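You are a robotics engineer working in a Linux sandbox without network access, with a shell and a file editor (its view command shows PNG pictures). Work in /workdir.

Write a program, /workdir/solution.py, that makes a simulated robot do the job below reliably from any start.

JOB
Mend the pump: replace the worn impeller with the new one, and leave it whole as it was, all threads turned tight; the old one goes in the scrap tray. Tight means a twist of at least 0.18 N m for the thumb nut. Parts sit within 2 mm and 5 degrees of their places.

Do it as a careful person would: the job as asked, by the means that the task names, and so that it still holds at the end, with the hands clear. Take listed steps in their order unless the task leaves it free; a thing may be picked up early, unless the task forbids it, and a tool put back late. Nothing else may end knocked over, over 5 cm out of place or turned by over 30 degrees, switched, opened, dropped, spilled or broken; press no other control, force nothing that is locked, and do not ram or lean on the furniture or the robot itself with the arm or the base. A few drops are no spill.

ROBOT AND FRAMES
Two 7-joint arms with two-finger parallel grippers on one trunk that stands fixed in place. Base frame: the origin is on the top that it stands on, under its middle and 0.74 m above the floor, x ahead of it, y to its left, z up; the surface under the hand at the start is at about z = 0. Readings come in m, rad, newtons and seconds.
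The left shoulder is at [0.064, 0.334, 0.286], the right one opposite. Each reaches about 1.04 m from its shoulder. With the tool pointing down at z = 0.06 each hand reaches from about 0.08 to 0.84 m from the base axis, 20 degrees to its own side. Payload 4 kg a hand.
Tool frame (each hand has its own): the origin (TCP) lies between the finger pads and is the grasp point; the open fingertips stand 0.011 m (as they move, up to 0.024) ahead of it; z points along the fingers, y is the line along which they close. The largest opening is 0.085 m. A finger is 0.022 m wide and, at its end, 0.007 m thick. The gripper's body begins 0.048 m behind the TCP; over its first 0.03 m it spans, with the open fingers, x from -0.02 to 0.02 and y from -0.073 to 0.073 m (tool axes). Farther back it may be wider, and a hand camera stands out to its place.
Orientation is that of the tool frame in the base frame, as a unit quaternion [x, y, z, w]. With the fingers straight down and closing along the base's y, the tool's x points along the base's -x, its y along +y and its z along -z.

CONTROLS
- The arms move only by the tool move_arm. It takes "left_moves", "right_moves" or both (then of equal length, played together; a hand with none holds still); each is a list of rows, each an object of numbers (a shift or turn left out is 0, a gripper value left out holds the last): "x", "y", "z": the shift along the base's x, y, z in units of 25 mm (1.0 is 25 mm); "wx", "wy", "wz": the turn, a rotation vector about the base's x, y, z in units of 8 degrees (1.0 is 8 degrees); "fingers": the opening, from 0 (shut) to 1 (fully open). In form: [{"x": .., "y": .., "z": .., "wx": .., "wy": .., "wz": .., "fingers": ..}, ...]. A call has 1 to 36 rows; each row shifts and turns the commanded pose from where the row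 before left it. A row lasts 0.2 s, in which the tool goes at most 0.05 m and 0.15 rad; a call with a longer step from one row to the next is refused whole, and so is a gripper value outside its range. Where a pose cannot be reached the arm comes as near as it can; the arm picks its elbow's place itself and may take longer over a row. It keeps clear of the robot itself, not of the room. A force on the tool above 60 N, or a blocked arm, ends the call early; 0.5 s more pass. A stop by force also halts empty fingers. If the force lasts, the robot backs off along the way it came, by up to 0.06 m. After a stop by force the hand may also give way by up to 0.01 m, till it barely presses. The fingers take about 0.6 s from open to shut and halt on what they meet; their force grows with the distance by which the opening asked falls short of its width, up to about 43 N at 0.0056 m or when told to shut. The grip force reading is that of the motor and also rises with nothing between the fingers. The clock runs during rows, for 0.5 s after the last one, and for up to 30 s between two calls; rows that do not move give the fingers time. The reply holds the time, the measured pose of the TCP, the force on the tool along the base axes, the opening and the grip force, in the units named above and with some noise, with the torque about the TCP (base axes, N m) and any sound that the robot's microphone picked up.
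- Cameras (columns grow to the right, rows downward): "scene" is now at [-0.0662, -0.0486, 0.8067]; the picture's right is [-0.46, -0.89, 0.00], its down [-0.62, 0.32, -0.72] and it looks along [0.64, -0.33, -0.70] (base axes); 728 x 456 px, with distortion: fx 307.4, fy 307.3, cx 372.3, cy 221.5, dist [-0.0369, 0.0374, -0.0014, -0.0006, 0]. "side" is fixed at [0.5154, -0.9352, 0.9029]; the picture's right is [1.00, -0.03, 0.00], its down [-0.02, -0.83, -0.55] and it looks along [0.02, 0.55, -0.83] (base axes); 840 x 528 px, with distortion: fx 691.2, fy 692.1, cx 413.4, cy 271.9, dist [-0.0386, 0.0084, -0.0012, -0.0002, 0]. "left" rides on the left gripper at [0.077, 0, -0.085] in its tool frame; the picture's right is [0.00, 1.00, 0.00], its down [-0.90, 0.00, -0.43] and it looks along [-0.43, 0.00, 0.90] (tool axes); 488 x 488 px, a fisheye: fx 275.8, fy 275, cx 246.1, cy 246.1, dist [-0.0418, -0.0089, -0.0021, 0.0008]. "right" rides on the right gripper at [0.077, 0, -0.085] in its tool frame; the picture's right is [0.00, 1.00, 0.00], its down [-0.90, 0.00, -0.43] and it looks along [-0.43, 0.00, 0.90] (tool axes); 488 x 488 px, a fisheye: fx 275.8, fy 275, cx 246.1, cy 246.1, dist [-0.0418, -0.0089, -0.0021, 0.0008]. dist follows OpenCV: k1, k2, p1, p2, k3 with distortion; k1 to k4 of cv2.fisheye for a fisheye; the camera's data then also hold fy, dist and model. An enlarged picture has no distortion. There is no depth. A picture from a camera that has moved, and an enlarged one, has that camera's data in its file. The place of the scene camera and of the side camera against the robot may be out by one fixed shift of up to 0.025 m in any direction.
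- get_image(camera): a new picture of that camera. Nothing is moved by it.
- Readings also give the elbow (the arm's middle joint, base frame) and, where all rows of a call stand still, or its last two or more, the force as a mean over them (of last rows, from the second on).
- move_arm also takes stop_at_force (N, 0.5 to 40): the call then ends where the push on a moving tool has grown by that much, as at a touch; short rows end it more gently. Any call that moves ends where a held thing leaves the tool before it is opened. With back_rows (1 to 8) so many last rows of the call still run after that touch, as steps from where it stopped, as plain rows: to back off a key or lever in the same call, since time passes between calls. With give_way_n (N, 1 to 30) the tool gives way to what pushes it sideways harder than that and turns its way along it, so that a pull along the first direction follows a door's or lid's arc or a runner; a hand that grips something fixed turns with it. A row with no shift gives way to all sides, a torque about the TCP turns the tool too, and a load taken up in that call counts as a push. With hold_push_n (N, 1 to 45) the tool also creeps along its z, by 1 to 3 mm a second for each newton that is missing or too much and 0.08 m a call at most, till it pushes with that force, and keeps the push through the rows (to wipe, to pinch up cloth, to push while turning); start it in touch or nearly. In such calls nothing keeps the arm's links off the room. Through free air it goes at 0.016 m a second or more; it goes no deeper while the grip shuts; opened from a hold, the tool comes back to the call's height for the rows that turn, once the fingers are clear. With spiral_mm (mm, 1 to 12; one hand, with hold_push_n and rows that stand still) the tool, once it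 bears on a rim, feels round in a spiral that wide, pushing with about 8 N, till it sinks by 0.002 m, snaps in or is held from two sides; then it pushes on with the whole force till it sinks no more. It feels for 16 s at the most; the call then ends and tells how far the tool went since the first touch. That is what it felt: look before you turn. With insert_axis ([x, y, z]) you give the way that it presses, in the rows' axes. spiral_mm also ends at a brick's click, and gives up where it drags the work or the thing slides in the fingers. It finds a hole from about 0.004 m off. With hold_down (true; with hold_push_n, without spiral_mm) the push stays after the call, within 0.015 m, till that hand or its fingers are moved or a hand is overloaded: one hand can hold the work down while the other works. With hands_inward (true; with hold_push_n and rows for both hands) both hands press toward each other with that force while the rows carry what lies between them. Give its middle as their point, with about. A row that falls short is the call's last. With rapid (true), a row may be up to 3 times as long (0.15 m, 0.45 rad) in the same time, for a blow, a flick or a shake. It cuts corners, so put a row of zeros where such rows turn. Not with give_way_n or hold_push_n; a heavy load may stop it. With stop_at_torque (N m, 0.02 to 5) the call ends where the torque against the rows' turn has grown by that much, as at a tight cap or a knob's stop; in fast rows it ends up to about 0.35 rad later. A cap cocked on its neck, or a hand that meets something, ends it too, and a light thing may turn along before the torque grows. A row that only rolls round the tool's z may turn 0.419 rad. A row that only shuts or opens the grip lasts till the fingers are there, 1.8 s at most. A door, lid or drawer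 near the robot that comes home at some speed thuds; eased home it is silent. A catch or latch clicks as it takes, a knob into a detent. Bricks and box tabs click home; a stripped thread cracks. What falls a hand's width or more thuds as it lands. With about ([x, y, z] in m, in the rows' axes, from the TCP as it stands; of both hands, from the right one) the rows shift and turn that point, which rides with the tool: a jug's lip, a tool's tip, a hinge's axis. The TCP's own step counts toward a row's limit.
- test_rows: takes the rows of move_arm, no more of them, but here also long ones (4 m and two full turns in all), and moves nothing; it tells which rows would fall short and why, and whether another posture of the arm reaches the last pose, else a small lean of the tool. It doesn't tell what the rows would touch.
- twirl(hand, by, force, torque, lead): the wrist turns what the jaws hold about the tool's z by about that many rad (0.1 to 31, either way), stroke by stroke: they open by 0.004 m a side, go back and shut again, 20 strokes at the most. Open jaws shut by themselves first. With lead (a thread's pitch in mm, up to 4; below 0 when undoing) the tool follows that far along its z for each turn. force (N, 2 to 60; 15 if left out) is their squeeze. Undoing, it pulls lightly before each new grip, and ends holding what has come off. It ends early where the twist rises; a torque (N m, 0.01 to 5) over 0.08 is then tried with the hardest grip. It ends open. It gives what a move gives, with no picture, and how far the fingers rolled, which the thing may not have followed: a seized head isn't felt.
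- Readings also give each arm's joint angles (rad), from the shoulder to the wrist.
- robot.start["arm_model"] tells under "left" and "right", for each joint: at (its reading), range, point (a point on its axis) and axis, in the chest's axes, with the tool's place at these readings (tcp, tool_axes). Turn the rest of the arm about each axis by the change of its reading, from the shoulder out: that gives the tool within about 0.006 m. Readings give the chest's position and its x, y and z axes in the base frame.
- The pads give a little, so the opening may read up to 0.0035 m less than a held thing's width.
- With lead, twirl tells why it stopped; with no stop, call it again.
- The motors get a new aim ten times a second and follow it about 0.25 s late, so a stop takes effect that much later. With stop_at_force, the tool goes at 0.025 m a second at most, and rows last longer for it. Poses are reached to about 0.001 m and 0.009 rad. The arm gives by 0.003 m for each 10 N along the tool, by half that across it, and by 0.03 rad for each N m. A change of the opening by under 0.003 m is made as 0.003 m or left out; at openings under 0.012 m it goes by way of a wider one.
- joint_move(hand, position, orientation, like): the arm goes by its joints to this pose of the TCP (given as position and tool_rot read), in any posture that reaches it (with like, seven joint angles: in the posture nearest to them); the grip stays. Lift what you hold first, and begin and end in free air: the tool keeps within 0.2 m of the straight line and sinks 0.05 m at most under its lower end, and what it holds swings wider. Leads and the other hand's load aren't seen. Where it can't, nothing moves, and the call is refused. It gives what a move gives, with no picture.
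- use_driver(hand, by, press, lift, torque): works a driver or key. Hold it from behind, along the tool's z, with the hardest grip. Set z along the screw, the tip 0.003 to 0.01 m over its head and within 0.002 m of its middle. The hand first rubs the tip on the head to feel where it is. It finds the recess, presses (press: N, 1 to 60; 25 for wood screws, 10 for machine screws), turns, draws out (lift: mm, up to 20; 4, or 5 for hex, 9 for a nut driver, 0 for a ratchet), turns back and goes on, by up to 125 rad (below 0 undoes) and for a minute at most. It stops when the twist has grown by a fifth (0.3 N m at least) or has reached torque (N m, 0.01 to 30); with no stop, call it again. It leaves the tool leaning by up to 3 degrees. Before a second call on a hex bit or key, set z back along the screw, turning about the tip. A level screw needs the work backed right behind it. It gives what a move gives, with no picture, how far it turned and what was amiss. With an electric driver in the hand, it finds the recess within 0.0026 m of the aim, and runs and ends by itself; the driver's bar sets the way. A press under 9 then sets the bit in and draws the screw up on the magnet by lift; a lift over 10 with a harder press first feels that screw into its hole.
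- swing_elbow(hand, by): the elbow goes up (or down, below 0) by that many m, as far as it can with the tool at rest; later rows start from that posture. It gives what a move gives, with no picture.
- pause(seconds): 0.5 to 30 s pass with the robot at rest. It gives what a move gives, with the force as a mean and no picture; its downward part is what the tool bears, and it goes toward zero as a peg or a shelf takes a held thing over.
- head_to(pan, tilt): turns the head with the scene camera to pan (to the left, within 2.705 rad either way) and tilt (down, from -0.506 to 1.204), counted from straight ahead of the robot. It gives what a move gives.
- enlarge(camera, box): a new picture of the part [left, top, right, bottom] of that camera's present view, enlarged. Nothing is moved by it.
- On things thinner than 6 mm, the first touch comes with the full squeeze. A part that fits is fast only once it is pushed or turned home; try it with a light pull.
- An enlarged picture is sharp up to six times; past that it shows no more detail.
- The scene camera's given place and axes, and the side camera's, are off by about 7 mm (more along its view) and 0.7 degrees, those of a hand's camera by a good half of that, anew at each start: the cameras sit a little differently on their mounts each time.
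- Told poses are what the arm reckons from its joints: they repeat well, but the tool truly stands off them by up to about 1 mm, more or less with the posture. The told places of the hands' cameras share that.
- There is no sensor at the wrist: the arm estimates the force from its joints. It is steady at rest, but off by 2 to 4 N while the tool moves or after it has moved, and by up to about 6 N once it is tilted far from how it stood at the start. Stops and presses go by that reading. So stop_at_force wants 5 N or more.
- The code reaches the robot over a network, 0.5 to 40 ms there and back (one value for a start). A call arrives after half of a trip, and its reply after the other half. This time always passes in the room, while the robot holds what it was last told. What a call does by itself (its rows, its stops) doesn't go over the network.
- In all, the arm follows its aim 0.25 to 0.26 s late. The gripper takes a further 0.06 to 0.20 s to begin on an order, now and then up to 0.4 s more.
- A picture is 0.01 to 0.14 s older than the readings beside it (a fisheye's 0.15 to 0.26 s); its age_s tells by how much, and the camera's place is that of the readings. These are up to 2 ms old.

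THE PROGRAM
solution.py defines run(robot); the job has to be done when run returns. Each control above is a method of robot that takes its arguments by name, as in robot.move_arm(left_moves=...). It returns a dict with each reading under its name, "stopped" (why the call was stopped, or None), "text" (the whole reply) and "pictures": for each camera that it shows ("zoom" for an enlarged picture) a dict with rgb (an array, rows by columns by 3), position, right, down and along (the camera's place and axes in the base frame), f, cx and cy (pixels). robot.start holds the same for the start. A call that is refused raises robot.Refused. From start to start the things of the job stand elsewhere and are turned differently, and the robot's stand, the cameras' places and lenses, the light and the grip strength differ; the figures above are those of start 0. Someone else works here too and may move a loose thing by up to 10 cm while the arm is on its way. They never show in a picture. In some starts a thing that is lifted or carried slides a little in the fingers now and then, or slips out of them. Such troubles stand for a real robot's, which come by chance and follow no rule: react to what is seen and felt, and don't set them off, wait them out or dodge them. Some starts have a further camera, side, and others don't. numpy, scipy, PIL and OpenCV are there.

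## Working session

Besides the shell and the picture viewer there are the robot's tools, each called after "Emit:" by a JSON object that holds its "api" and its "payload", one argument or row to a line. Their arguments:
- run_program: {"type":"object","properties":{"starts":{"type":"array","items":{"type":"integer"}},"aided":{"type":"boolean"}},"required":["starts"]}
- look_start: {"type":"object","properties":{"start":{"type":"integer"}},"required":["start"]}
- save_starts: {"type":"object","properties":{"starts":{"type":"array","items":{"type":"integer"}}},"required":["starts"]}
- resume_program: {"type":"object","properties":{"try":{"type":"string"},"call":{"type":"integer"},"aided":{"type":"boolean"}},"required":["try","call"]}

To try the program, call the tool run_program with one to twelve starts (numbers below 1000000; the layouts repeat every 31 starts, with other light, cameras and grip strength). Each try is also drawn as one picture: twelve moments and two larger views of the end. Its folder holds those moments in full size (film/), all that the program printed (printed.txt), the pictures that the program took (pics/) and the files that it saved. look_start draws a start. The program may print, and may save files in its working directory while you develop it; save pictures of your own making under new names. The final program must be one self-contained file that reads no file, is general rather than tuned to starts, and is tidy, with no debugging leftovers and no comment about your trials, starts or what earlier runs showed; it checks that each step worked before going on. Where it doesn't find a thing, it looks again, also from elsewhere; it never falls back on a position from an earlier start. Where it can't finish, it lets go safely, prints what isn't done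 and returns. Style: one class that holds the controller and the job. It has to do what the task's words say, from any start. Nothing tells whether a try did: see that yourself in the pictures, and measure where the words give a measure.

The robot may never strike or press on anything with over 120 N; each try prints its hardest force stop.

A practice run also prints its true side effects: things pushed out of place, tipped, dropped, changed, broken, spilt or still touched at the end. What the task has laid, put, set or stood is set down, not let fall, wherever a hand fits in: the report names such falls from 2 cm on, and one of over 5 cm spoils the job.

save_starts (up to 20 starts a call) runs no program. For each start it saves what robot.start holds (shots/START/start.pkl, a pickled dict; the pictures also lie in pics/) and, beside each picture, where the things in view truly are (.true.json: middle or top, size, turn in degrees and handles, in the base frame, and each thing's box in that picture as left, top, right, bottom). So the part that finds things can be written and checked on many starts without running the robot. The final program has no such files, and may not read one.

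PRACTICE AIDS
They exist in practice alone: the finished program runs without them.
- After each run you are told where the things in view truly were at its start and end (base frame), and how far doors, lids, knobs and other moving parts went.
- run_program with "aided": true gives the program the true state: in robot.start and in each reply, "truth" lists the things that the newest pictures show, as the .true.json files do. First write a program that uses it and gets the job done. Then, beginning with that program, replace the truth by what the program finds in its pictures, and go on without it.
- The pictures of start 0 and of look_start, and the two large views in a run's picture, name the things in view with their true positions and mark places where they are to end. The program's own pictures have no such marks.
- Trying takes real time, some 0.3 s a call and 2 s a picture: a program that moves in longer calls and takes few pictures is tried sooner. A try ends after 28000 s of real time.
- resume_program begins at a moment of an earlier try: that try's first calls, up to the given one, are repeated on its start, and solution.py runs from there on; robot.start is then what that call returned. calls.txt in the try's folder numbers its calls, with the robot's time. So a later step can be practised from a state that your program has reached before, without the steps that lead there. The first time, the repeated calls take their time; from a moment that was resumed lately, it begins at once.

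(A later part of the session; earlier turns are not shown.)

```bash
cd /workdir && sed -n 1,450p src/d_job.py
```

```text
class PumpRepair:
    """Replaces the pump's impeller with one hand, going by that hand's camera and by touch.

    A step that cannot be done raises RuntimeError; a thing that has left the fingers raises InterruptedError.
    """

    FOUND, SURE = 0.45, 0.72  # how well a model has to fit a picture to count, and to need no second guess

    def __init__(self, robot):
        self.robot, self.state = robot, robot.start
        self.hand = self.aim = self.yaw = None
        self.shoulder = self.wrist = self.span = self.winding = None
        self.lens = self.camera = self.ground = None
        self.mount, self.light = np.eye(4), np.ones(3)
        self.cells = self.free = self.foreign = None
        self.place = {}
        self.held = self.in_hand = self.hold_width = None

    # ------------------------------------------------------------ the arm

    def choose_hand(self, hand):
        self.hand = hand
        self.robot.hand = hand  # dev
        self.aim = self.tool()
        model = self.robot.start["arm_model"][hand]
        joints = np.array(model["point"])
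        self.shoulder = joints[1] + self.state["chest position"]
        self.span = norm(joints[3] - joints[1]) + norm(joints[5] - joints[3])
        self.wrist = -UP * norm(joints[5] - model["tcp"])
        self.winding = -np.sign(np.dot(model["tool_axes"][2], model["axis"][6]))
        self.lens = picture(self.robot.start["pictures"][hand])
        self.camera = inverse(self.tool(self.robot.start)) @ self.lens["told"]

    def reading(self, name):
        return np.array(self.state[f"{self.hand}_{name}"])

    def opening(self):
        return float(self.reading("gripper_width"))

    def tool(self, state=None):
        place, turned = ((state or self.state)[f"{self.hand}_{name}"] for name in ("position", "tool_rot"))
        return frame(place, Rotation.from_quat(turned).as_matrix())

    def log(self, *what):  # dev
        t = self.tool()  # dev
        heard = [x for x in self.state["text"].split("\n") if x.startswith("heard")]  # dev
        print(f"{self.state['t']:6.1f} #{self.robot.count}", *[np.round(np.array(w, float), 2).tolist() if isinstance(w, (np.ndarray, float, np.floating)) else w for w in what], "|", (t[:3, 3] / MM).round(1), "yaw %.0f" % np.degrees(heading(t)), "F", self.reading("ft_force"), "w", round(self.opening() / MM, 1), "j7", self.reading("joint angles")[6], "el", self.reading("elbow").round(2), *heard, (self.state["stopped"] or "")[:75], file=self.robot.out, flush=True)  # dev
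        if what[0].isupper() and what[0] not in ("PUMP", "ELBOW", "SLIP" * (self.robot.events[-1:] > [] and "DROP" in self.robot.events[-1])): self.robot.events.append(f"#{self.robot.count} " + " ".join(str(w) for w in what[:2] if isinstance(w, str)))  # dev

    def show(self, pose):  # dev
        p = inverse(self.place["pump"]) @ pose  # dev
        return f"[{(p[:3, 3] / MM).round(1)} tilt {np.degrees(tilt_of(p)):.1f} yaw {np.degrees(yaw_of(p)):.1f}]"  # dev

    def play(self, rows, **options):
        """Sends rows to the arm; returns why it was stopped, if it was."""
        self.state = self.robot.move_arm(**{f"{self.hand}_moves": rows}, **options)
        if self.state["stopped"] and not options or "heard" in self.state["text"]: self.log("   .")  # dev
        if self.state["stopped"]:
            self.aim = self.tool()
        self.check_hold()
        return self.state["stopped"]

    def check_hold(self):
        gone = "left the tool" in (self.state["stopped"] or "")
        if self.held and (gone or self.opening() < 0.6 * self.hold_width):
            name, self.held = self.held, None
            self.place[name] = self.tool() @ self.in_hand
            self.log("SLIP", name, self.show(self.place[name]))  # dev
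            raise InterruptedError(name)

    def step(self, shift=(0, 0, 0), turning=(0, 0, 0), count=1, **options):
        """Shifts and turns the commanded pose in `count` equal rows."""
        shift, turning = np.array(shift, float) / count, np.array(turning, float) / count
        while count:
            rows = min(count, 36)
            count -= rows
            self.aim = frame(self.aim[:3, 3] + shift * rows, turn(turning * rows) @ self.aim[:3, :3])
            if self.play([row_of(shift, turning)] * rows, **options):
                break
        return self.state["stopped"]

    def rise(self, by, pace=0.02):
        return self.step(UP * by, count=int(abs(by) / pace) + 1)

    def back_off(self, by):
        """Draws the tool back along its own axis."""
        return self.step(-self.aim[:3, 2] * by, count=int(by / 0.02) + 1)

    def roll(self, by, pace=0.4):
        """Rolls the tool about its own axis, anticlockwise as seen from above."""
        return self.step(turning=-self.aim[:3, 2] * by, count=int(abs(by) / pace) + 1)

    def fingers(self, width):
        self.play([{"fingers": float(np.clip(width / 0.085, 0, 1))}])

    def rest(self):
        self.state = self.robot.pause(seconds=0.5)
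        self.check_hold()

    def twist(self, pose):
        """About how far the last joint is wound at a pose: 0 with the camera on the side away from the shoulder."""
        inward = self.shoulder - pose[:3, 3]
        return wrap(heading(pose) - np.arctan2(inward[1], inward[0]))

    def roll_between(self, start, target):
        """The roll that leads from one pose to another, the way round that the last joint allows."""
        upright = swing(start[:3, 2], target[:3, 2]) @ start[:3, :3]
        by = -turn_of(upright.T @ target[:3, :3])[2]
        wound = self.winding * self.reading("joint angles")[6]
        allowed = self.twist(target) - wound - wrap(self.twist(start) - wound)
        return 0.0 if abs(by) < 0.6 else allowed + wrap(by - allowed)

    def go(self, target, pace=0.03, **options):
        """Goes straight to a pose; a large roll comes first."""
        by = self.roll_between(self.aim, target)
        if by:
            self.roll(by)
        shift, turning = between(self.aim, target)
        return self.step(shift, turning, int(max(norm(shift) / pace, norm(turning) / 0.13)) + 1, **options)

    def arrive(self, target):
        """Goes to a pose in free air and makes sure that the tool is there."""
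        for _ in range(2):
            stopped = self.go(target, 0.02 if self.held else 0.035)
            shift, turning = between(self.tool(), target)
            if not stopped and norm(shift) < 3 * MM and norm(turning) < 0.03:
                return
            self.log("SHORT", shift / MM, turning)  # dev
            self.raise_elbow()
            self.aim = self.tool()
        raise RuntimeError("the arm does not get where it has to go")

    def raise_elbow(self):
        self.state = self.robot.swing_elbow(hand=self.hand, by=0.3)
        self.log("ELBOW")  # dev
        self.check_hold()

    def elbow_is_low(self):
        axis = unit(apply(self.aim, self.wrist) - self.shoulder)
        out, top = (unit(way - axis * (way @ axis)) for way in (self.reading("elbow") - self.shoulder, UP))
        return out @ top < 0.65

    def in_reach(self, pose, spare=0.0):
        return 0.35 * self.span + spare < norm(apply(pose, self.wrist) - self.shoulder) < 0.955 * self.span - spare

    def leaning(self, pose, about=None):
        """The pose, leant about a point (or its own place) by as little as brings it well within reach."""
        about = pose[:3, 3] if about is None else about
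        axis = unit(np.cross(about - self.shoulder, UP))
        poses = [frame(about, turn(axis * angle)) @ shifted(pose, -about)
                 for angle in np.radians(sorted(range(-30, 46, 3), key=abs))]
        return next(filter(self.in_reach, poses), pose)

    def way_over(self, target):
        """The poses that lead up and across, above everything on the table, to the spot over a target."""
        shift, turning = between(self.aim, target)
        if norm(shift[:2]) < 0.012 and norm(turning) < 0.3:
            return []
        points = gripper_points(0.0)
        if self.held:
            points = np.vstack([points, apply(self.in_hand, corners(PARTS[self.held]["solids"]))])
        hang = max(-(spun(points, angle) @ pose[2, :3]).min()
                   for pose in (self.aim, target) for angle in range(0, 360, 45))
        top = max(apply(pose, corners(solids))[:, 2].max() for solids, pose in self.bodies(self.held))
        height = max(top + hang + 0.018, self.place["pump"][2, 3] + 0.175)
        return [self.leaning(shifted(pose, UP * max(0, height - pose[2, 3]))) for pose in (self.aim, target)]

    def travel(self, target):
        for pose in self.way_over(target):
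            self.arrive(pose)
            if not self.held and self.elbow_is_low():
                self.raise_elbow()
        self.arrive(target)

    def can_travel(self, target):
        """Whether the arm's joints allow the way to a pose."""
        rows, pose = [], self.aim
        for goal in (*self.way_over(target), target):
            by = self.roll_between(pose, goal)
            rows += [row_of(np.zeros(3), -pose[:3, 2] * by / 3)] * 3
            rows.append(row_of(*between(pose @ level((0, 0, 0), -by), goal)))
            pose = goal
        text = self.robot.test_rows(**{f"{self.hand}_moves": rows})["text"]  # dev
        self.log("test", np.degrees([heading(target), np.arcsin(target[2, 0])]), text[:150])  # dev
        return "short" not in self.robot.test_rows(**{f"{self.hand}_moves": rows})["text"]

    # ------------------------------------------------------------ looking

    def look(self, point=None, span=None):
        """A picture of the hand's camera: all of its view, or enlarged to `span` either side of a point."""
        self.rest()
        if point is None:
            data = self.robot.get_image(camera=self.hand)["pictures"][self.hand]
        else:
            lens = dict(self.lens, pose=self.tool() @ self.camera @ self.mount)
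            size = len(lens["rgb"]) - 1
            half = int(np.clip(span / pixel_size(lens, point), size / 12, size / 3))
            u, v = np.clip(project(lens, point)[0], half, size - half).astype(int).tolist()
            box = [u - half, v - half, u + half, v + half]
            data = self.robot.enlarge(camera=self.hand, box=box)["pictures"]["zoom"]
        return picture(data, self.mount, [(gripper_solids(self.opening()), self.tool())], self.light)

    def look_at(self, name, pose):
        return self.look(middle_of(name, pose), 1.25 * PARTS[name]["radius"] + 0.012)

    def bodies(self, *but):
        """The solids and poses of the known things."""
        known = dict(self.place, **({self.held: self.tool() @ self.in_hand} if self.held else {}))
        return [(PARTS[name]["solids"], pose) for name, pose in known.items() if name not in but]

    def match(self, name, pose, pic, sigma, **options):
        """Fits a thing to a picture; returns how well it fits, from 0 to 1, and its pose."""
        solids, others = PARTS[name]["solids"], self.bodies(name)
        share, pose = best(fit(solids, pose @ level((0, 0, 0), spin), [pic], sigma, self.ground, others, **options)
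                           for spin in PARTS[name]["spins"])
        return share * (1 + likeness(solids, pose, pic, self.ground, others)) / 2, pose

    def match_lying(self, name, pose, pic):
        rock = 0.004 if tilt_of(pose) < 0.1 else 0.1
        sink = MM / 2 if pose[2, 3] < 0.07 else 3 * MM
        sigma = [8 * MM, 8 * MM, sink, rock, rock, 0.15]
        merit, pose = self.match(name, pose, pic, sigma, reach=7 * MM)
        return (merit, pose) if merit > self.SURE else self.match(name, pose, pic, sigma, reach=7 * MM)

    def floor_at(self, point):
        """The height and colour of what a thing lies on at this point: the table, the pump's board or the tray."""
        for name, half, height, colour in FLOORS:
            if name in self.place and (np.abs(apply(inverse(self.place[name]), point)[:2]) < half).all():
                return self.place[name][2, 3] + height, colour
        return self.place["pump"][2, 3], self.ground

    def hits(self, name, pic, near, radius, fallen=False):
        """Where a picture may show a thing, best first: upright on the table or, if fallen, anyhow and anywhere."""
        kind, found = PARTS[name], []
        areas = [(near, radius, self.place["pump"][2, 3], self.ground)]
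        for floor, half, _, _ in FLOORS if fallen and name != "tray" else ():
            if floor in self.place and norm((self.place[floor][:3, 3] - near)[:2]) < radius + 1.5 * half[0]:
                middle = self.place[floor][:3, 3]
                areas.append((middle if radius else near, min(radius, half[0]), *self.floor_at(middle)))
        for middle, reach, height, colour in areas:
            rests = [shifted(rest, UP * height) for rest in kind["upright"] + kind["tipped"] * fallen]
            found += [hit for hit in search(kind["solids"], rests, pic, middle, reach, colour, self.bodies(name))
                      if name == "tray" or self.floor_at(middle_of(name, hit[1]))[0] == height]
        return sorted((hit for hit in found if self.on_table(name, hit[1])), key=lambda hit: -hit[0])

    def on_table(self, name, pose):
        """Whether a pose lies on the open table rather than on the leaflet, the wall or the floor."""
        ring = middle_of(name, pose) + MM * drum((PARTS[name]["radius"] / MM + 20, 0))
        return self.foreign[self.cell_of(ring)].mean() < 0.5

    def sight(self, name, pose):
        """Measures a thing that should lie near this pose; tells whether it is there."""
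        pic = self.look_at(name, pose)
        fits = [self.match_lying(name, pose, pic)]
        if fits[0][0] < self.SURE:
            guesses = self.hits(name, pic, middle_of(name, pose), 0, fallen=True)
            fits += [self.match_lying(name, guess, pic) for score, guess in guesses[:5] if score > 0.2]
        merit, pose = best(fits)
        if 0.25 < merit < self.SURE and name == "housing" and abs(pose[2, 2]) > 0.98:
            merit, pose = best(self.match_lying(name, pose @ level((0, 0, 0), spin), pic)
                               for spin in np.radians(range(0, 150, 15)))
            fits.append((merit, pose))  # dev
        if merit < self.SURE and name != "tray":
            propped = self.match(name, pose, pic, [8 * MM, 8 * MM, 15 * MM, 0.25, 0.25, 0.15], reach=7 * MM)
            merit, pose = propped if propped[0] > merit + 0.08 else (merit, pose)
            fits.append(propped)  # dev
        self.robot.note(name, pic, PARTS[name]["solids"], (pose, merit), self.ground, self.bodies(name))  # dev
        self.log("sight", name, self.show(pose), merit, np.array([f[0] for f in fits]))  # dev
        if merit > self.FOUND:
            self.place[name] = pose
        return merit > self.FOUND

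    def find(self, name, near):
        """Searches for a loose thing, about a point first and then all round the pump."""
        self.log("FIND", name)  # dev
        self.place.pop(name, None)
        pump = self.place["pump"]
        spots = [near, near] + [apply(pump, [x, y, 0]) for x, y in ((0, -0.05), (-0.2, -0.02), (0.15, -0.05))] * 2
        for index, spot in enumerate(spots):
            above = pointing_down(np.r_[spot[:2], pump[2, 3] + 0.27], self.yaw + self.winding * (index % 4) * 1.1)
            self.travel(self.leaning(above))
            if not self.held:
                self.fingers(0.085)
            pic = self.look()
            hits = self.hits(name, pic, spot, 0.22)
            if not hits or hits[0][0] < 0.55:
                hits = self.hits(name, pic, spot, 0.3, fallen=True)
            for score, pose in apart(hits, 0.03)[:3]:
                self.log("find", name, score, self.show(pose))  # dev
                if score > 0.15 and self.sight(name, pose):
                    return
        raise RuntimeError(f"the {name} is not to be found")

    def sight_held(self):
        """Measures how the held thing sits between the fingers; tells whether it shows there."""
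        name = self.held
        pic = self.look_at(name, self.tool() @ self.in_hand)
        tool, sigma = self.tool(), np.array([3 * MM, MM, 2 * MM, 0.01, 0.08, 0.08])
        merit, pose = self.match(name, tool @ self.in_hand, pic, sigma, axes=tool[:3, :3])
        if merit < 0.55:
            pads = UP * (finger_reach(self.hold_width) - 8 * MM)
            slid = [tool @ frame(pads + np.array([x, 0, z]) * MM, turn([0, angle, 0])) @ shifted(self.in_hand, -pads)
                    for x, z, angle in product((-5, 5), (-5, 5), (-0.4, 0, 0.4))]
            merit, pose = best([(merit, pose)] + [self.match(name, guess, pic, 2 * sigma, axes=tool[:3, :3],
                                                             reach=7 * MM) for guess in slid])
            self.log("SLID", name)  # dev
        self.robot.note(name, pic, PARTS[name]["solids"], (pose, merit), self.ground, self.bodies(name))  # dev
        before = self.in_hand  # dev
        if merit > self.FOUND:
            self.in_hand = inverse(tool) @ pose
        self.log("held", name, before[:3, 3] / MM, "->", self.in_hand[:3, 3] / MM, np.degrees(self.in_hand[:2, 2]), merit)  # dev
        return merit > self.FOUND

    def sight_seat(self, name):
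        """Measures a part's seat from where the hand is now, which takes out the arm's own small errors there."""
        pump = self.place["pump"]
        names = [other for other in ("pump", "housing") if other in self.place and self.seated(other)]
        solids = joined([(PARTS[other]["solids"], PARTS[other]["seat"]) for other in names])
        pic = self.look(self.seat(name)[:3, 3], 0.075)
        share, pose = fit(solids, pump, [pic], [MM, MM, 1e-5, 1e-5, 1e-5, 0.005], self.ground, self.bodies(*names),
                          reach=2 * MM)
        self.robot.note("pump", pic, solids, (pose, share), self.ground, self.bodies(*names))  # dev
        self.log("seat", self.show(pose @ PARTS[name]["seat"]), share)  # dev
        return (pose if share > self.FOUND else pump) @ PARTS[name]["seat"]

    def sight_seated(self, name, guess):
        """Measures a part that should be on its seat; tells whether it shows there."""
        pic = self.look_at(name, guess)
        merit, pose = self.match(name, guess, pic, [MM, MM, 3 * MM, 0.02, 0.02, 0.15])
        self.robot.note(name, pic, PARTS[name]["solids"], (pose, merit), self.ground, self.bodies(name))  # dev
        self.log("seated", name, self.show(pose), merit)  # dev
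        if merit > self.FOUND:
            self.place[name] = pose
        return merit > self.FOUND

    def seat(self, name):
        return self.place["pump"] @ PARTS[name]["seat"]

    def above_seat(self, name):
        return (self.place[name] - self.seat(name))[2, 3]

    def seated(self, name):
        """Whether a part is at its seat, or above it on its stud or shaft."""
        return norm((self.place[name] - self.seat(name))[:2, 3]) < 5 * MM and self.above_seat(name) > -0.01

    # ------------------------------------------------------------ getting to know the work place

    def spot_pump(self):
        """Finds the pump roughly in the hands' pictures and takes the hand that has it in view."""
        for attempt in range(4):
            found = []
            for hand in ("right", "left"):
                self.choose_hand(hand)
                if attempt:
                    self.arrive(pointing_down(self.aim[:3, 3] + UP * 0.03, heading(self.aim) + np.pi / 2))
                pic = self.look()
                hits = search(WHOLE, PARTS["pump"]["upright"], pic, self.aim[:3, 3], 0.3 + 0.1 * attempt, None)
                for score, pose in apart(hits, 0.1)[:2]:
                    colours, shown = colours_at(pic, grid(pose[:3, 3], 0.005, 26), [(WHOLE, pose)])
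                    ground = np.median(colours[shown], 0)
                    share, pose = fit(WHOLE, pose, [pic], [0.02, 0.02, 1e-5, 1e-5, 1e-5, 0.2], ground, reach=15 * MM)
                    found.append((score + share, hand, pose, pic, ground))
            merit, hand, pose, pic, ground = best(found)
            if merit > 0.6:
                self.choose_hand(hand)
                self.light = light_on(pic, WHOLE, pose)
                self.ground = ground / self.light
                self.place["pump"] = pose
                self.log("spot", np.array([f[0] for f in found]))  # dev
                return dict(pic, rgb=(pic["rgb"] / self.light).astype(np.float32))
        raise RuntimeError("the pump is not to be found")

    def stow_other_hand(self):
        """Draws the idle hand toward its shoulder, out of the working arm's way."""
        working = self.hand
        self.choose_hand("left" if working == "right" else "right")
        self.go(shifted(self.aim, 0.18 * unit((self.shoulder - self.aim[:3, 3]) * [1, 1, 0])))
        self.choose_hand(working)

    def survey(self):
        """Measures the pump and the camera's mount from four sides, and maps the table."""
        wide, near = [self.spot_pump()], []
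        self.stow_other_hand()
        pump = self.place["pump"]
        self.yaw = yaw_of(pump) + np.pi / 2 * self.winding
        self.arrive(frame(np.r_[pump[:2, 3], self.aim[2, 3]], self.aim[:3, :3]))
        for angle, aside in ((-40, 0.05), (40, -0.06), (120, 0.06), (195, -0.05)):
            view = pointing_down(apply(pump, [0, 0, 0.23]), self.yaw + self.winding * np.radians(angle))
            self.arrive(view @ frame([-0.015, aside, 0]))
            near.append(self.look(apply(pump, [0, 0, 0.08]), 0.1))
            wide.append(self.look())
            self.log("view")  # dev
        share, pump = fit(WHOLE, pump, near, [0.02, 0.02, 1e-4, 1e-5, 1e-5, 0.1], self.ground, reach=10 * MM,
                          mount=self.mount)
        self.log("PUMP", pump[:3, 3] / MM, np.degrees(yaw_of(pump)), share, self.mount[:3, 3] / MM, np.degrees(turn_of(self.mount[:3, :3])))  # dev
        if share < self.FOUND:
            raise RuntimeError("the pump does not look as it should from near by")
        self.place["pump"], self.yaw = pump, yaw_of(pump) + np.pi / 2 * self.winding
        self.place.update({name: self.seat(name) for name in ("housing", "worn impeller", *NUTS)})
        for pic in wide:
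            pic["pose"] = pic["told"] @ self.mount
        self.map_table(wide)
        for name in ("tray", "new impeller"):
            hits = [hit for pic in wide for hit in self.hits(name, pic, pump[:3, 3], 0.3) if hit[0] > 0.3]
            if hits:
                self.place[name] = best(hits)[1]
                self.log("hit", name, best(hits)[0], self.show(self.place[name]))  # dev
            else:
                self.find(name, pump[:3, 3])
        self.map_table(wide)
        self.robot.map(self)  # dev

    def map_table(self, pics):
        self.cells = grid(self.place["pump"][:3, 3], CELL, 125)
        bare, shown = np.any([self.bare_table(pic) for pic in pics], 0)
        self.free, self.foreign = bare, shown & ~bare

    def bare_table(self, pic):
        """The cells of the map where a picture shows the bare table, and all those that it shows."""
        colours, shown = colours_at(pic, self.cells, self.bodies())
        shown = gaps_to(~shown) > 2.5 * CELL
        off = tones(colours) - tones(self.ground)
        return shown & (np.linalg.norm(off[..., 1:], axis=2) < 0.13) & (np.abs(off[..., 0] + 0.1) < 0.4), shown

    def room(self, *but):
        """For heights a centimetre apart, the distance of each cell from what stands higher than that.

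        Unknown things are taken to rise steeply from their outline, as the leaning leaflet does.
        """
        heights = np.nan_to_num(heights_of(self.bodies(self.held, *but), self.cells) - self.cells[..., 2])
        heights = np.maximum(heights, np.minimum(2.2 * gaps_to(~self.foreign), 0.28))
        return np.array([np.minimum(gaps_to(heights > 0.01 * layer + MM), 1) for layer in range(30)])

    def cell_of(self, points):
        index = np.round((points - self.cells[0, 0])[..., :2] / CELL).astype(int)
        return tuple(np.moveaxis(np.clip(index, 0, len(self.cells) - 1), -1, 0))

    def clearance(self, room, pose, width):
        """How far the gripper stays from everything round it at this pose, just behind it and above it."""
        points = gripper_points(round(width + 0.014, 3))
        points = apply(pose, np.vstack([points, points - UP * 0.02, points - UP * 0.04]))
        layer = np.clip((points[:, 2] - self.cells[0, 0, 2] - 2 * MM) / 0.01, 0, len(room) - 1).astype(int)
        return room[(layer, *self.cell_of(points))].min()

    # ------------------------------------------------------------ picking up and setting down

    def straight_grasp(self, name):
        """The tool's pose for taking an upright thing from above, turned to where the gripper has room; or None."""
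```

```bash
cd /workdir && sed -n 450,900p src/d_job.py
```

```text
        """The tool's pose for taking an upright thing from above, turned to where the gripper has room; or None."""
        pose, kind, room = self.place[name], PARTS[name], self.room(name)
        own = yaw_of(pose) + np.pi / 2 * self.winding if name == "housing" else self.yaw
        grasps = [pointing_down(apply(pose, UP * kind["grip"]), own + self.winding * angle)
                  for angle in np.radians(sorted(range(-45, 315, 15), key=abs))]
        gaps = np.array([self.clearance(room, grasp, kind["width"]) for grasp in grasps])
        index = 0 if self.seated(name) else np.argmax(np.minimum(gaps, 0.02) - 2e-4 * np.arange(len(gaps)))
        self.log("grasp", name, index, gaps[index] / MM)  # dev
        roomy = gaps[index] > 5 * MM or self.seated(name)
        return grasps[index] if roomy and tilt_of(pose) < 0.2 and self.in_reach(grasps[index]) else None

    def leaning_grasp(self, name):
        """The tool's pose and opening for taking a thing that lies tipped or cramped."""
        room, points = self.room(name), apply(self.place[name], skin(PARTS[name]["solids"]))
        options = [(grasp, width) for grasp, width in leaning_grasps(name, self.place[name]) if self.in_reach(grasp)]
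        for margin in (0.012, 3 * MM):
            for grasp, width in options:
                way_in = [(gripper_solids(width + 3 * MM), grasp @ frame(-UP * back)) for back in (0, 0.01, 0.02, 0.035)]
                if (self.clearance(room, grasp, width) > margin and distance(points, way_in).min() > 0
                        and self.can_travel(grasp)):
                    self.log("LEANING", name, width, np.degrees(np.arcsin(grasp[2, 0])))  # dev
                    return grasp, width
        raise RuntimeError(f"the {name} lies where the fingers cannot get at it")

    def take(self, name, upright=True):
        """Looks where a thing is now, grips it and lifts it a little.

        If it is wanted upright and lies tipped or cramped, it is first stood up in the open.
        """
        for _ in range(12):
            before, grasp = self.place[name], self.straight_grasp(name)
            above = pointing_down(middle_of(name, before) + UP * (PARTS[name]["radius"] + 0.12), self.yaw)
            self.travel(self.leaning(above) if grasp is None else shifted(grasp, UP * 0.045))
            self.fingers(0.085 if grasp is None else PARTS[name]["width"] + 0.014)
            if not self.sight(name, before):
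                self.find(name, before[:3, 3])
                continue
            shift, seated = (self.place[name] - before)[:3, 3], self.seated(name)
            if norm(shift) > 0.01:
                continue
            if grasp is not None and tilt_of(self.place[name]) < 0.2:
                if self.grip(name, shifted(grasp, shift), PARTS[name]["width"]):
                    return self.draw_off() if seated else self.rise(0.02)
            elif self.grip(name, *self.leaning_grasp(name)):
                self.rise(0.02)
                if not upright:
                    return None
                self.park()
        raise RuntimeError(f"the {name} could not be picked up")

    def grip(self, name, grasp, width):
        """Comes in on a thing and shuts on it; backs off if it is not between the fingers."""
        nearest = apply(inverse(grasp) @ self.place[name], corners(PARTS[name]["solids"]))[:, 2].min()
        back = finger_reach(width) - nearest + 8 * MM
        self.travel(grasp @ frame(-UP * back))
        self.fingers(width + 0.012)
        for _ in range(2):
            self.go(grasp, 0.005, stop_at_force=7)
            if norm(self.tool()[:3, 3] - grasp[:3, 3]) < 2.5 * MM:
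                self.fingers(0)
                self.log("grip", name)  # dev
                if abs(self.opening() - width) < 3.5 * MM:
                    self.held, self.hold_width = name, width
                    self.in_hand = inverse(self.tool()) @ self.place.pop(name)
                    return True
                self.fingers(width + 0.012)
                break
        self.log("MISSED", name)  # dev
        self.back_off(back)
        return False

    def draw_off(self):
        """Draws the held thing straight up off its seat, pulling harder bit by bit while it sits tight."""
        start = self.tool()[2, 3]
        for _ in range(14):
            self.rise(2 * MM)
            self.log("pull")  # dev
            if self.tool()[2, 3] - start > 6 * MM:
                self.rise(0.05 if self.held == "housing" else 0.02, 0.005)
                return
        name = self.held
        self.rise(start - self.aim[2, 3])
        self.let_go()
        raise RuntimeError(f"the {name} does not come off")

    def let_go(self):
        name, self.held = self.held, None
        self.place[name] = self.tool() @ self.in_hand
        self.fingers(self.hold_width + 0.011)

    def holding_at(self, place, yaw):
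        """The tool's pose, at about this yaw, that has the held thing stand on a place as upright as can be."""
        axis, tool = self.in_hand[:3, 2], pointing_down((0, 0, 0), yaw)
        lean, rest = righting(axis)
        if rest > 0:
            tool = pointing_down((0, 0, 0), yaw, lean)
        else:
            tool = frame(axes=swing(tool[:3, :3] @ axis, UP) @ tool[:3, :3])
        lowest = apply(tool @ self.in_hand, corners(PARTS[self.held]["solids"]))[:, 2].min()
        return shifted(tool, place - np.r_[middle_of(self.held, tool @ self.in_hand)[:2], lowest])

    def touch_down(self, target, depth=5 * MM):
        """Lowers the held thing till it bears; returns how far above the target that is."""
        for _ in range(2):
            self.go(shifted(target, -UP * depth), 0.002, stop_at_force=5)
            shift = (self.tool() - target)[:3, 3]
            self.log("touch", (self.tool() - self.robot.__dict__.get("target", target))[:3, 3] / MM)  # dev
            if shift[2] < 2.5 * MM:
                break
        self.robot.__dict__.pop("target", 0)  # dev
        return shift[2]

    def line_up(self, target, height):
        """Comes down to a height over a target; returns the pose to aim at that makes up for the arm's sideways lag."""
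        aim = target
        for above in height + np.array([6, 4, 2, 0]) * MM:
            self.arrive(shifted(aim, UP * above))
            aim = shifted(aim, (target - self.tool())[:3, 3] * [0.7, 0.7, 0])
        return aim

    def parking_spot(self):
        """A bare spot near by and a yaw, with room for the held thing and the gripper, away from the table's edges."""
        room, radius = self.room(), PARTS[self.held]["radius"]
        spare, inland = ((gaps - radius)[::3, ::3].ravel()
                         for gaps in (np.minimum(room[0], gaps_to(~self.free)), gaps_to(self.foreign)))
        spots = self.cells[::3, ::3].reshape(-1, 3)
        merit = (np.minimum(spare, 0.045) + 0.6 * np.minimum(inland, 0.1) - (spare < 0.005)
                 - 0.1 * np.linalg.norm((spots - self.aim[:3, 3])[:, :2], axis=1))
        yaws = sorted(self.yaw + self.winding * np.radians(range(-45, 315, 45)),
                      key=lambda yaw: abs(self.roll_between(self.aim, pointing_down(self.aim[:3, 3], yaw))))
        for index, yaw in product(np.argsort(-merit)[:400], yaws):
            spot = spots[index]
            pose = self.holding_at(spot, yaw)
            if (spare[index] > 0.005 and self.in_reach(pose, 0.02) and self.in_reach(shifted(pose, UP * 0.15))
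                    and self.clearance(room, pose, self.hold_width) > 0.02 and self.can_travel(pose)):
                return spot, yaw
        raise RuntimeError(f"there is no room to set the {self.held} down")

    def park(self):
        """Sets the held thing down on the table."""
        name = self.held
        for _ in range(5):
            spot, yaw = self.parking_spot()
            self.travel(shifted(self.holding_at(spot, yaw), UP * 0.09))
            known = self.sight_held()
            bare, shown = self.bare_table(self.look())
            under = np.linalg.norm(self.cells - spot, axis=2) < PARTS[name]["radius"] + 0.01
            self.log("under", (under & shown).sum(), (under & shown & ~bare).sum())  # dev
            if (under & shown & ~bare).sum() > 12:
                self.free &= ~(under & shown & ~bare)
                continue
            target = self.holding_at(spot, yaw)
            self.arrive(shifted(target, UP * (0.02 if known else 0.06)))
            if self.touch_down(target, 0.01) < 0.012 or not known:
                self.let_go()
                self.back_off(0.045)
                if not self.sight(name, settled(name, self.place[name], spot[2])):
                    self.find(name, spot)
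                return
            self.free &= ~under
            self.rise(0.03)
        raise RuntimeError(f"the {name} could not be set down")

    def recover(self, name):
        """Finds a thing that has slipped out of the fingers: straight below them, or else anywhere."""
        last, seat = self.place[name], self.seat(name)
        self.fingers(self.hold_width + 0.011)
        self.rise(0.03)
        floor = seat[2, 3] if self.seated(name) else self.floor_at(last[:3, 3])[0]
        if not self.sight(name, settled(name, last, floor)):
            self.find(name, last[:3, 3])

    def bring_to_seat(self, drop, bears, yaw):
        """Threads the held thing on from `drop` above its seat, till it bears at about `bears` above it.

        yaw gives the tool's yaw for the seat's pose. Returns that pose as it was measured.
        """
        name = self.held
        for attempt in range(9):
            self.travel(shifted(self.holding_at(self.seat(name)[:3, 3], yaw(self.seat(name))), UP * (drop + 0.012)))
            seat = self.sight_seat(name)
            if not self.sight_held() or self.in_hand[2, 2] > -0.97:
                self.log("REGRIP", name)  # dev
                self.park()
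                self.take(name)
                continue
            aside = spun(np.array([0.8 * MM, 0, 0]), 144 * attempt) * (attempt > 1)
            target = self.holding_at(seat[:3, 3] + aside + UP * bears, yaw(seat))
            aim = self.line_up(target, drop - bears + 3 * MM)
            self.log("before", (self.tool() - target)[:3, 3] / MM, (aim - target)[:2, 3] / MM)  # dev
            self.robot.target = target  # dev
            if self.touch_down(aim) < 3 * MM:
                return seat
            self.log("NOT ON", name)  # dev
            self.rise(0.012)
        raise RuntimeError(f"the {name} does not go onto its seat")

    # ------------------------------------------------------------ turning the nuts

    def stroke_start(self, seat, way, height):
        """The tool's pose on a nut that stands this far above its seat, for half turns `way` round."""
        middle = apply(seat, UP * (PARTS[NUTS[0]]["grip"] + max(height - 1.5 * MM, 0)))
        return pointing_down(middle, self.yaw + (self.winding - way) * np.pi / 2)

    def reach_for_nut(self, name, way):
        """Puts the open fingers just over a nut on its stud; returns its seat as measured from there."""
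        self.travel(shifted(self.stroke_start(self.seat(name), way, 0), UP * 0.04))
        self.fingers(0.036)
        return self.sight_seat(name)

    def sight_nut(self, name, seat):
        """Measures a nut on its stud; returns how far it stands above its seat and how its lobes are turned."""
        for _ in range(3):
            if self.sight_seated(name, seat):
                return (self.place[name] - seat)[2, 3], yaw_of(self.place[name])
            self.roll(LOBE * self.winding)
        raise InterruptedError(name)

    def comes_off(self):
        """Pulls lightly at what the fingers hold and tells whether it follows."""
        before = self.tool()[2, 3]
        self.rise(4 * MM)
        self.log("pull", (self.tool()[2, 3] - before) / MM)  # dev
        if self.tool()[2, 3] - before > 2 * MM:
            return True
        self.rise(-4 * MM)
        return False

    def undo_nut(self, name):
        """Turns a nut off its stud, half a turn at a time, and lifts it off."""
        seat, height = self.reach_for_nut(name, 1), max(self.above_seat(name), 0)
        if not any(self.grip(name, self.stroke_start(seat, 1, height), PARTS[name]["width"]) for _ in range(3)):
            raise RuntimeError(f"the {name} could not be gripped")
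        for _ in range(30):
            self.rise(PITCH / 2)
            self.roll(np.pi)
            height = min(height + PITCH / 2, THREAD)
            self.in_hand = inverse(self.aim) @ shifted(seat, UP * height)
            if height > 0.8 * THREAD and self.comes_off():
                self.rise(0.02, 0.005)
                return
            self.let_go()
            self.go(self.stroke_start(seat, 1, height))
            self.fingers(0)
            self.held = name
        self.let_go()
        raise RuntimeError(f"the {name} does not come off")

    def run_down(self, name, seat, height):
        """Turns a nut down from this height with a light grip, which rides over the lobes once it is snug."""
        for left in np.arange(height, -PITCH / 2 - 1e-6, -PITCH / 2)[:13]:
            self.go(self.stroke_start(seat, -1, left))
            self.fingers(0.022)
            self.log("light", left / MM)  # dev
            if self.opening() < 0.0232:
                self.log("GONE", name)  # dev
                raise InterruptedError(name)
            self.rise(-PITCH)
            self.roll(-np.pi)
            self.fingers(0.036)

    # ------------------------------------------------------------ the steps of the job

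    def remove_nut(self, name):
        if self.seated(name):
            self.undo_nut(name)
            self.park()

    def remove_housing(self, name):
        if norm((self.place[name] - self.seat(name))[:2, 3]) < 0.13:
            self.take(name, upright=False)
            self.park()

    def scrap(self, name):
        """Pulls the worn impeller off and sets it down in the tray."""
        for _ in range(6):
            if not self.held:
                self.take(name, upright=False)
            tray = self.place["tray"]
            nearest = np.clip(apply(inverse(tray), self.shoulder), [-0.022, -0.008, 0.004], [0.022, 0.008, 0.004])
            spot, room = apply(tray, nearest), self.room("tray")
            poses = [self.leaning(self.holding_at(spot, self.yaw + self.winding * angle), spot)
                     for angle in np.radians([0, 30, -30, 60, 90, 120, 150, 180])]
            target = max(poses, key=lambda pose: min(self.clearance(room, pose, self.hold_width), 0.02))
            self.travel(self.leaning(shifted(target, UP * 0.07)))
            if not self.sight("tray", tray):
                self.find("tray", tray[:3, 3])
                continue
            before = self.in_hand
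            if not self.sight_held():
                self.park()
            elif (norm(apply(self.place["tray"], nearest) - spot) < 6 * MM
                  and norm(between(before, self.in_hand)[0]) < 5 * MM):
                self.arrive(shifted(target, UP * 0.03))
                if self.touch_down(target, 0.01) > 0.014:
                    self.rise(0.05)
                    continue
                self.let_go()
                self.back_off(0.06)
                if not self.sight(name, settled(name, self.place[name], spot[2])):
                    self.find(name, spot)
                if self.floor_at(middle_of(name, self.place[name]))[1] is RED:
                    return
        raise RuntimeError(f"the {name} could not be laid in the tray")

    def fit_impeller(self, name):
        """Sets the new impeller on the shaft and presses it till it snaps home."""
        for _ in range(3):
            self.take(name)
            seat = self.bring_to_seat(0.014, MM, lambda seat: self.yaw)
            base, snapped = self.reading("ft_force")[2], False
            while not snapped and self.reading("ft_force")[2] - base < 48 and (self.tool() - self.aim)[2, 3] < 0.035:
                self.rise(-2 * MM)
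                self.log("press")  # dev
                snapped = "snap" in self.state["text"]
            self.rise((self.tool() - self.aim)[2, 3] - 2 * MM)
            self.let_go()
            self.rise(0.045)
            if not self.sight_seated(name, level(seat[:3, 3], yaw_of(self.place[name]))):
                raise InterruptedError(name)
            if self.above_seat(name) < (1.5 * MM if snapped else 0.3 * MM):
                return
            self.log("NOT HOME", name)  # dev
        raise RuntimeError(f"the {name} does not snap onto the shaft")

    def fit_housing(self, name):
        """Slides the housing down its two studs, with the outlet where it was."""
        for _ in range(3):
            self.take(name)
            seat = self.bring_to_seat(0.048, 0, lambda seat: yaw_of(seat) - yaw_of(frame(axes=DOWN) @ self.in_hand))
            self.rise(-5 * MM)
            self.rise(4 * MM)
            self.let_go()
            self.rise(0.045)
            if not self.sight(name, seat):
                self.find(name, seat[:3, 3])
            shift, turning = between(self.place[name], self.seat(name))
            if norm(shift[:2]) < 2.5 * MM and abs(shift[2]) < 2.5 * MM and norm(turning) < 0.06:
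                self.place[name] = self.seat(name)
                return
            self.log("NOT HOME", name)  # dev
        raise RuntimeError(f"the {name} does not sit right")

    def fit_nut(self, name):
        """Starts a nut on its stud and runs it down till it is snug."""
        for _ in range(3):
            if self.seated(name):
                seat = self.reach_for_nut(name, -1)
            else:
                self.take(name)
                seat = self.bring_to_seat(0.014, THREAD, lambda seat: self.yaw)
                self.let_go()
            height = THREAD
            for _ in range(2):
                self.run_down(name, seat, height)
                height = self.sight_nut(name, seat)[0]
                if height < 1.5 * MM:
                    self.rise(0.04)
                    return
                self.log("HIGH", name)  # dev
            self.rise(0.04)
            self.remove_nut(name)
        raise RuntimeError(f"the {name} does not run down its thread")

    def tighten(self, name):
        """Turns a nut on with the hardest grip till it stays behind the fingers, which takes some 0.4 N m."""
        if not self.seated(name):
            self.fit_nut(name)
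        seat = self.reach_for_nut(name, -1)
        for _ in range(12):
            self.go(self.stroke_start(seat, -1, 0), 0.005)
            lobes = self.sight_nut(name, seat)[1]
            self.roll(-((heading(self.aim) - lobes) % LOBE))
            self.fingers(0)
            self.roll(-0.75 * LOBE, 0.05)
            self.fingers(0.036)
            followed = (lobes - self.sight_nut(name, seat)[1] + LOBE / 8) % LOBE - LOBE / 8
            self.log("followed", np.degrees(followed))  # dev
            if followed < LOBE / 2:
                self.rise(0.04)
                return
            if followed > 0.66 * LOBE:
                self.run_down(name, seat, -PITCH / 4)
        raise RuntimeError(f"the {name} does not get tight")

    # ------------------------------------------------------------ the job

    def persist(self, step, name):
        """Does a step, fetching the part again whenever it slips out of the fingers."""
        for _ in range(5):
            try:
                return step(name)
            except InterruptedError:
                self.recover(name)
        raise RuntimeError(f"the {name} keeps slipping out of the fingers")

    def withdraw(self):
        """Sets down what is still held and takes the hand clear."""
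        with suppress(RuntimeError, InterruptedError, self.robot.Refused):
            if self.held:
                self.park()
        with suppress(InterruptedError, self.robot.Refused):
            if self.held:
                self.touch_down(self.aim, self.aim[2, 3] - self.place["pump"][2, 3])
                self.let_go()
        with suppress(self.robot.Refused):
            self.rise(0.1)

    def work(self):
        steps = [*(("take off", self.remove_nut, nut) for nut in NUTS),
                 ("take off", self.remove_housing, "housing"),
                 ("scrap", self.scrap, "worn impeller"),
                 ("fit", self.fit_impeller, "new impeller"),
                 ("put back", self.fit_housing, "housing"),
                 *(("screw on", self.fit_nut, nut) for nut in NUTS),
                 *(("tighten", self.tighten, nut) for nut in NUTS)]
        try:
            del steps[:self.robot.restore(self)]  # dev
            if not self.place:  # dev
                self.survey()  # dev
            #final: self.survey()
            while steps:
                self.robot.keep(self, 10 - len(steps))  # dev
                self.persist(*steps[0][1:])
                del steps[0]
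        except (RuntimeError, self.robot.Refused) as trouble:
            print(f"Stopped: {trouble}. Not done: " + ", ".join(f"{verb} the {name}" for verb, _, name in steps))
            print(traceback.format_exc(), file=self.robot.out, flush=True)  # dev
        self.withdraw()


def run(robot):
    robot = Spy(robot)  # dev
    PumpRepair(robot).work()
    robot.save()  # dev
```

```bash
cd /workdir && cat src/c_spy.py dev.py ed.py build.py; cat t11.py; ls runs | tail -50
```

```text
import sys, traceback, pickle, json, os
np.set_printoptions(suppress=True, linewidth=250)


class Spy:
    def __init__(self, robot):
        self.r, self.count, self.notes, self.start, self.Refused = robot, 0, [], robot.start, robot.Refused
        self.trace, self.out, self.hand, self.events = open("trace.txt", "w"), open("log.txt", "w"), "right", []

    def __getattr__(self, name):
        def call(**k):
            self.count += 1
            s = self.drop(k) if name == "move_arm" else None
            s = s or getattr(self.r, name)(**k)
            if "t" in s:
                h = self.hand
                rows = k.get(h + "_moves", [])
                print(self.count, name, len(rows), {a: round(b, 2) for a, b in rows[0].items() if abs(b) > .005 or a == "fingers"} if rows else "", "t", s["t"], s[h + "_position"], "F", s[h + "_ft_force"], "T", s[h + "_wrist_torque"], "w", s[h + "_gripper_width"], "gf", s[h + "_finger_force"], "q", s[h + "_joint angles"], [x for x in s["text"].split("\n") if x.startswith("heard")], (s["stopped"] or "")[:90], file=self.trace, flush=True)
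            return s
        return call

    def drop(self, k):
        job, key = self.__dict__.get("job"), self.hand + "_moves"
        if not job or not job.held or len(k) > 1 or self.drops < 1 or any("fingers" in r for r in k[key]): return None
        off = (job.tool() @ job.in_hand - job.seat(job.held))[:3, 3]
        if norm(off[:2]) < 5 * MM and off[2] < 0.012 or job.held.split()[-1] not in self.config["parts"]: return None
        hits = np.flatnonzero(self.rng.random(len(k[key])) < self.config["rate"])
        if not len(hits): return None
        self.drops -= 1
        rows = [dict(r) for r in k[key][:hits[0] + 3]]
        rows[hits[0]]["fingers"] = (job.hold_width + 0.008) / 0.085
        self.r.move_arm(**{key: rows + [{}] * (hits[0] + 3 - len(rows))})
        s = self.r.move_arm(**{key: [{"fingers": 0}]})
        self.count += 1
        job.log("DROP", job.held)
        return dict(s, stopped="the held thing left the tool")

    def note(self, name, pic, solids, best, ground, others):
        if len(self.notes) > 250: return
        im = (255 * np.clip(pic["rgb"][:, :, ::-1] / 255, 0, 1) ** .75).astype(np.uint8).copy()
        _, px, _, step = outline(pic, solids, best[0], others, ground)
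        for q, st in zip(px, step):
            cv2.circle(im, tuple(np.round(q * 8).astype(int).tolist()), 8, (0, 255, 0) if norm(st) > .25 else (255, 0, 255), -1, cv2.LINE_AA, 3)
        cv2.putText(im, f"{name} {best[1]:.2f}", (5, 478), 0, .7, (0, 255, 255), 2)
        cv2.imwrite(f"f{self.count:04d}.jpg", im)
        self.notes.append(dict(n=self.count, name=name, pic=dict(pic, rgb=pic["rgb"].astype(np.float16)), solids=solids, best=best, ground=ground, others=others))

    def map(self, job):
        im = np.zeros((*job.free.shape, 3), np.uint8)
        im[job.free] = (0, 160, 0); im[job.foreign] = (0, 0, 200)
        im[np.isfinite(heights_of(job.bodies(), job.cells))] = (255, 255, 255)
        cv2.imwrite("map.png", cv2.resize(im[::-1, ::-1], None, fx=2, fy=2, interpolation=0))

    def truth(self, name):
        pass

    def keep(self, job, index):
        job.rest()
        self.job, self.config, self.rng = job, json.load(open("/workdir/drops.json")), np.random.default_rng()
        self.drops = self.config["per_step"]
        print("=== STEP", index, "call", self.count, file=self.out)
        pickle.dump((index, self.count, {k: v for k, v in job.__dict__.items() if k != "robot"}), open(f"state{index}.pkl", "wb"))

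    def restore(self, job):
        if self.start.get("t", 1) == 0:
            return 0
        index, self.count, saved = pickle.load(open(open("/workdir/resume.txt").read().strip(), "rb"))
        job.__dict__.update(saved)
        self.hand = job.hand
        return index

    def save(self):
        pickle.dump(self.notes, open("notes.pkl", "wb"))
        print("; ".join(self.events))
import sys,json,pickle,glob,time
for f in sorted(glob.glob('/workdir/src/[a-c]_*.py')): exec(compile(open(f).read(),f,'exec'))
from mont import mont
def loadpng(path):
    p=json.load(open(path.replace('.png','.json'))); p['rgb']=cv2.imread(path)[:,:,::-1].copy(); return p
TABLE=np.array([110,132,152.])
def overlay(pic,bodies,scale=2,others=()):
    im=cv2.resize(pic['rgb'][:,:,::-1].astype(np.uint8),None,fx=scale,fy=scale,interpolation=cv2.INTER_CUBIC)
    for i,(s,p) in enumerate(bodies):
        pts,px,ac,step=outline(pic,s,p,[b for j,b in enumerate(bodies) if j!=i]+list(others),TABLE)
        for q,st in zip(px,step):
            cv2.circle(im,tuple(np.round(((q+.5)*scale-.5)*8).astype(int)),8,(0,255,0) if norm(st)>.25 else (255,0,255),-1,cv2.LINE_AA,3)
    return im
def silhouette(pic,bodies,im=None,gamma=.6):
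    h,w=pic['rgb'].shape[:2]
    px=np.indices((w,h)).T.reshape(-1,2).astype(float)
    d,c,n,o=cast(pic['pose'][:3,3],rays_of(pic,px),bodies)
    m=(o>=0).reshape(h,w).astype(np.uint8)
    if im is None: im=(255*(pic['rgb'][:,:,::-1]/255)**gamma).astype(np.uint8).copy()
    im[(cv2.dilate(m,np.ones((3,3)))-m)>0]=(0,255,255)
    return im
exec(compile(open('/workdir/src/d_job.py').read(),'d_job','exec'))
class Dummy:
    count=0; out=sys.stdout; events=[]
    def note(s,*a): pass
    def test_rows(s,**k): return dict(text='every row is in reach')
def jobof(run,i):
    j=PumpRepair.__new__(PumpRepair); j.__dict__.update(pickle.load(open(f'/workdir/runs/{run}/state{i}.pkl','rb'))[2]); j.robot=Dummy(); return j
def notes(run):
    N=pickle.load(open(f'/workdir/runs/{run}/notes.pkl','rb'))
    for n in N: n['pic']['rgb']=n['pic']['rgb'].astype(np.float32)
    return N
class Ed:
    def __init__(s,p): s.p='/workdir/src/'+p; s.t=open(s.p).read()
    def __call__(s,old,new):
        assert s.t.count(old)==1,(s.t.count(old),old); s.t=s.t.replace(old,new); open(s.p,'w').write(s.t)
A,B,C,D=(Ed(p) for p in ('a_geom.py','b_parts.py','c_spy.py','d_job.py'))
import sys,glob,re
final='final' in sys.argv
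out=''
for f in sorted(glob.glob('/workdir/src/*.py')):
    if final and 'spy' in f: continue
    out+=open(f).read()
if final:
    out=''.join(l for l in out.splitlines(True) if not l.rstrip().endswith('# dev'))
    out=out.replace('#final: ','')
    out=re.sub(r'\n\n\n+(    )',r'\n\n\1',out)
open('/workdir/solution.py','w').write(out)
compile(out,'solution.py','exec'); print(len(out.splitlines()),'lines')
from dev import *
j=jobof('029_start30',3); name='worn impeller'
j.place[name]=[n for n in notes('029_start30') if n['n']==320][0]['best'][0]
room, points = j.room(name), apply(j.place[name], skin(PARTS[name]["solids"]))
O=leaning_grasps(name,j.place[name]); print(len(O)); O=[o for o in O if j.in_reach(o[0])]; print(len(O))
for g,w in O[:400:14]:
    way_in = [(gripper_solids(w + 3 * MM), g @ frame(-UP * back)) for back in (0, 0.01, 0.02, 0.035)]
    print(np.round([w/MM,np.degrees(heading(g)),np.degrees(np.arcsin(g[2,0])),apply(g,UP*finger_reach(w))[2]/MM,j.clearance(room,g,w)/MM,distance(points,way_in).min()/MM],1))
021_start2
022_start2
023_start10
023_start11
023_start12
023_start13
023_start14
023_start3
023_start4
023_start5
023_start6
023_start7
023_start8
023_start9
024_start10
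025_start0
026_start10
026_start13
026_start2
026_start7
027_start0
027_start1
027_start11
027_start12
027_start14
027_start2
027_start3
027_start4
027_start5
027_start6
027_start8
027_start9
028_start15
028_start16
028_start17
028_start18
028_start19
028_start20
028_start21
028_start22
028_start23
028_start24
028_start25
028_start26
029_start2
029_start27
029_start28
029_start29
029_start30
029_start7
```

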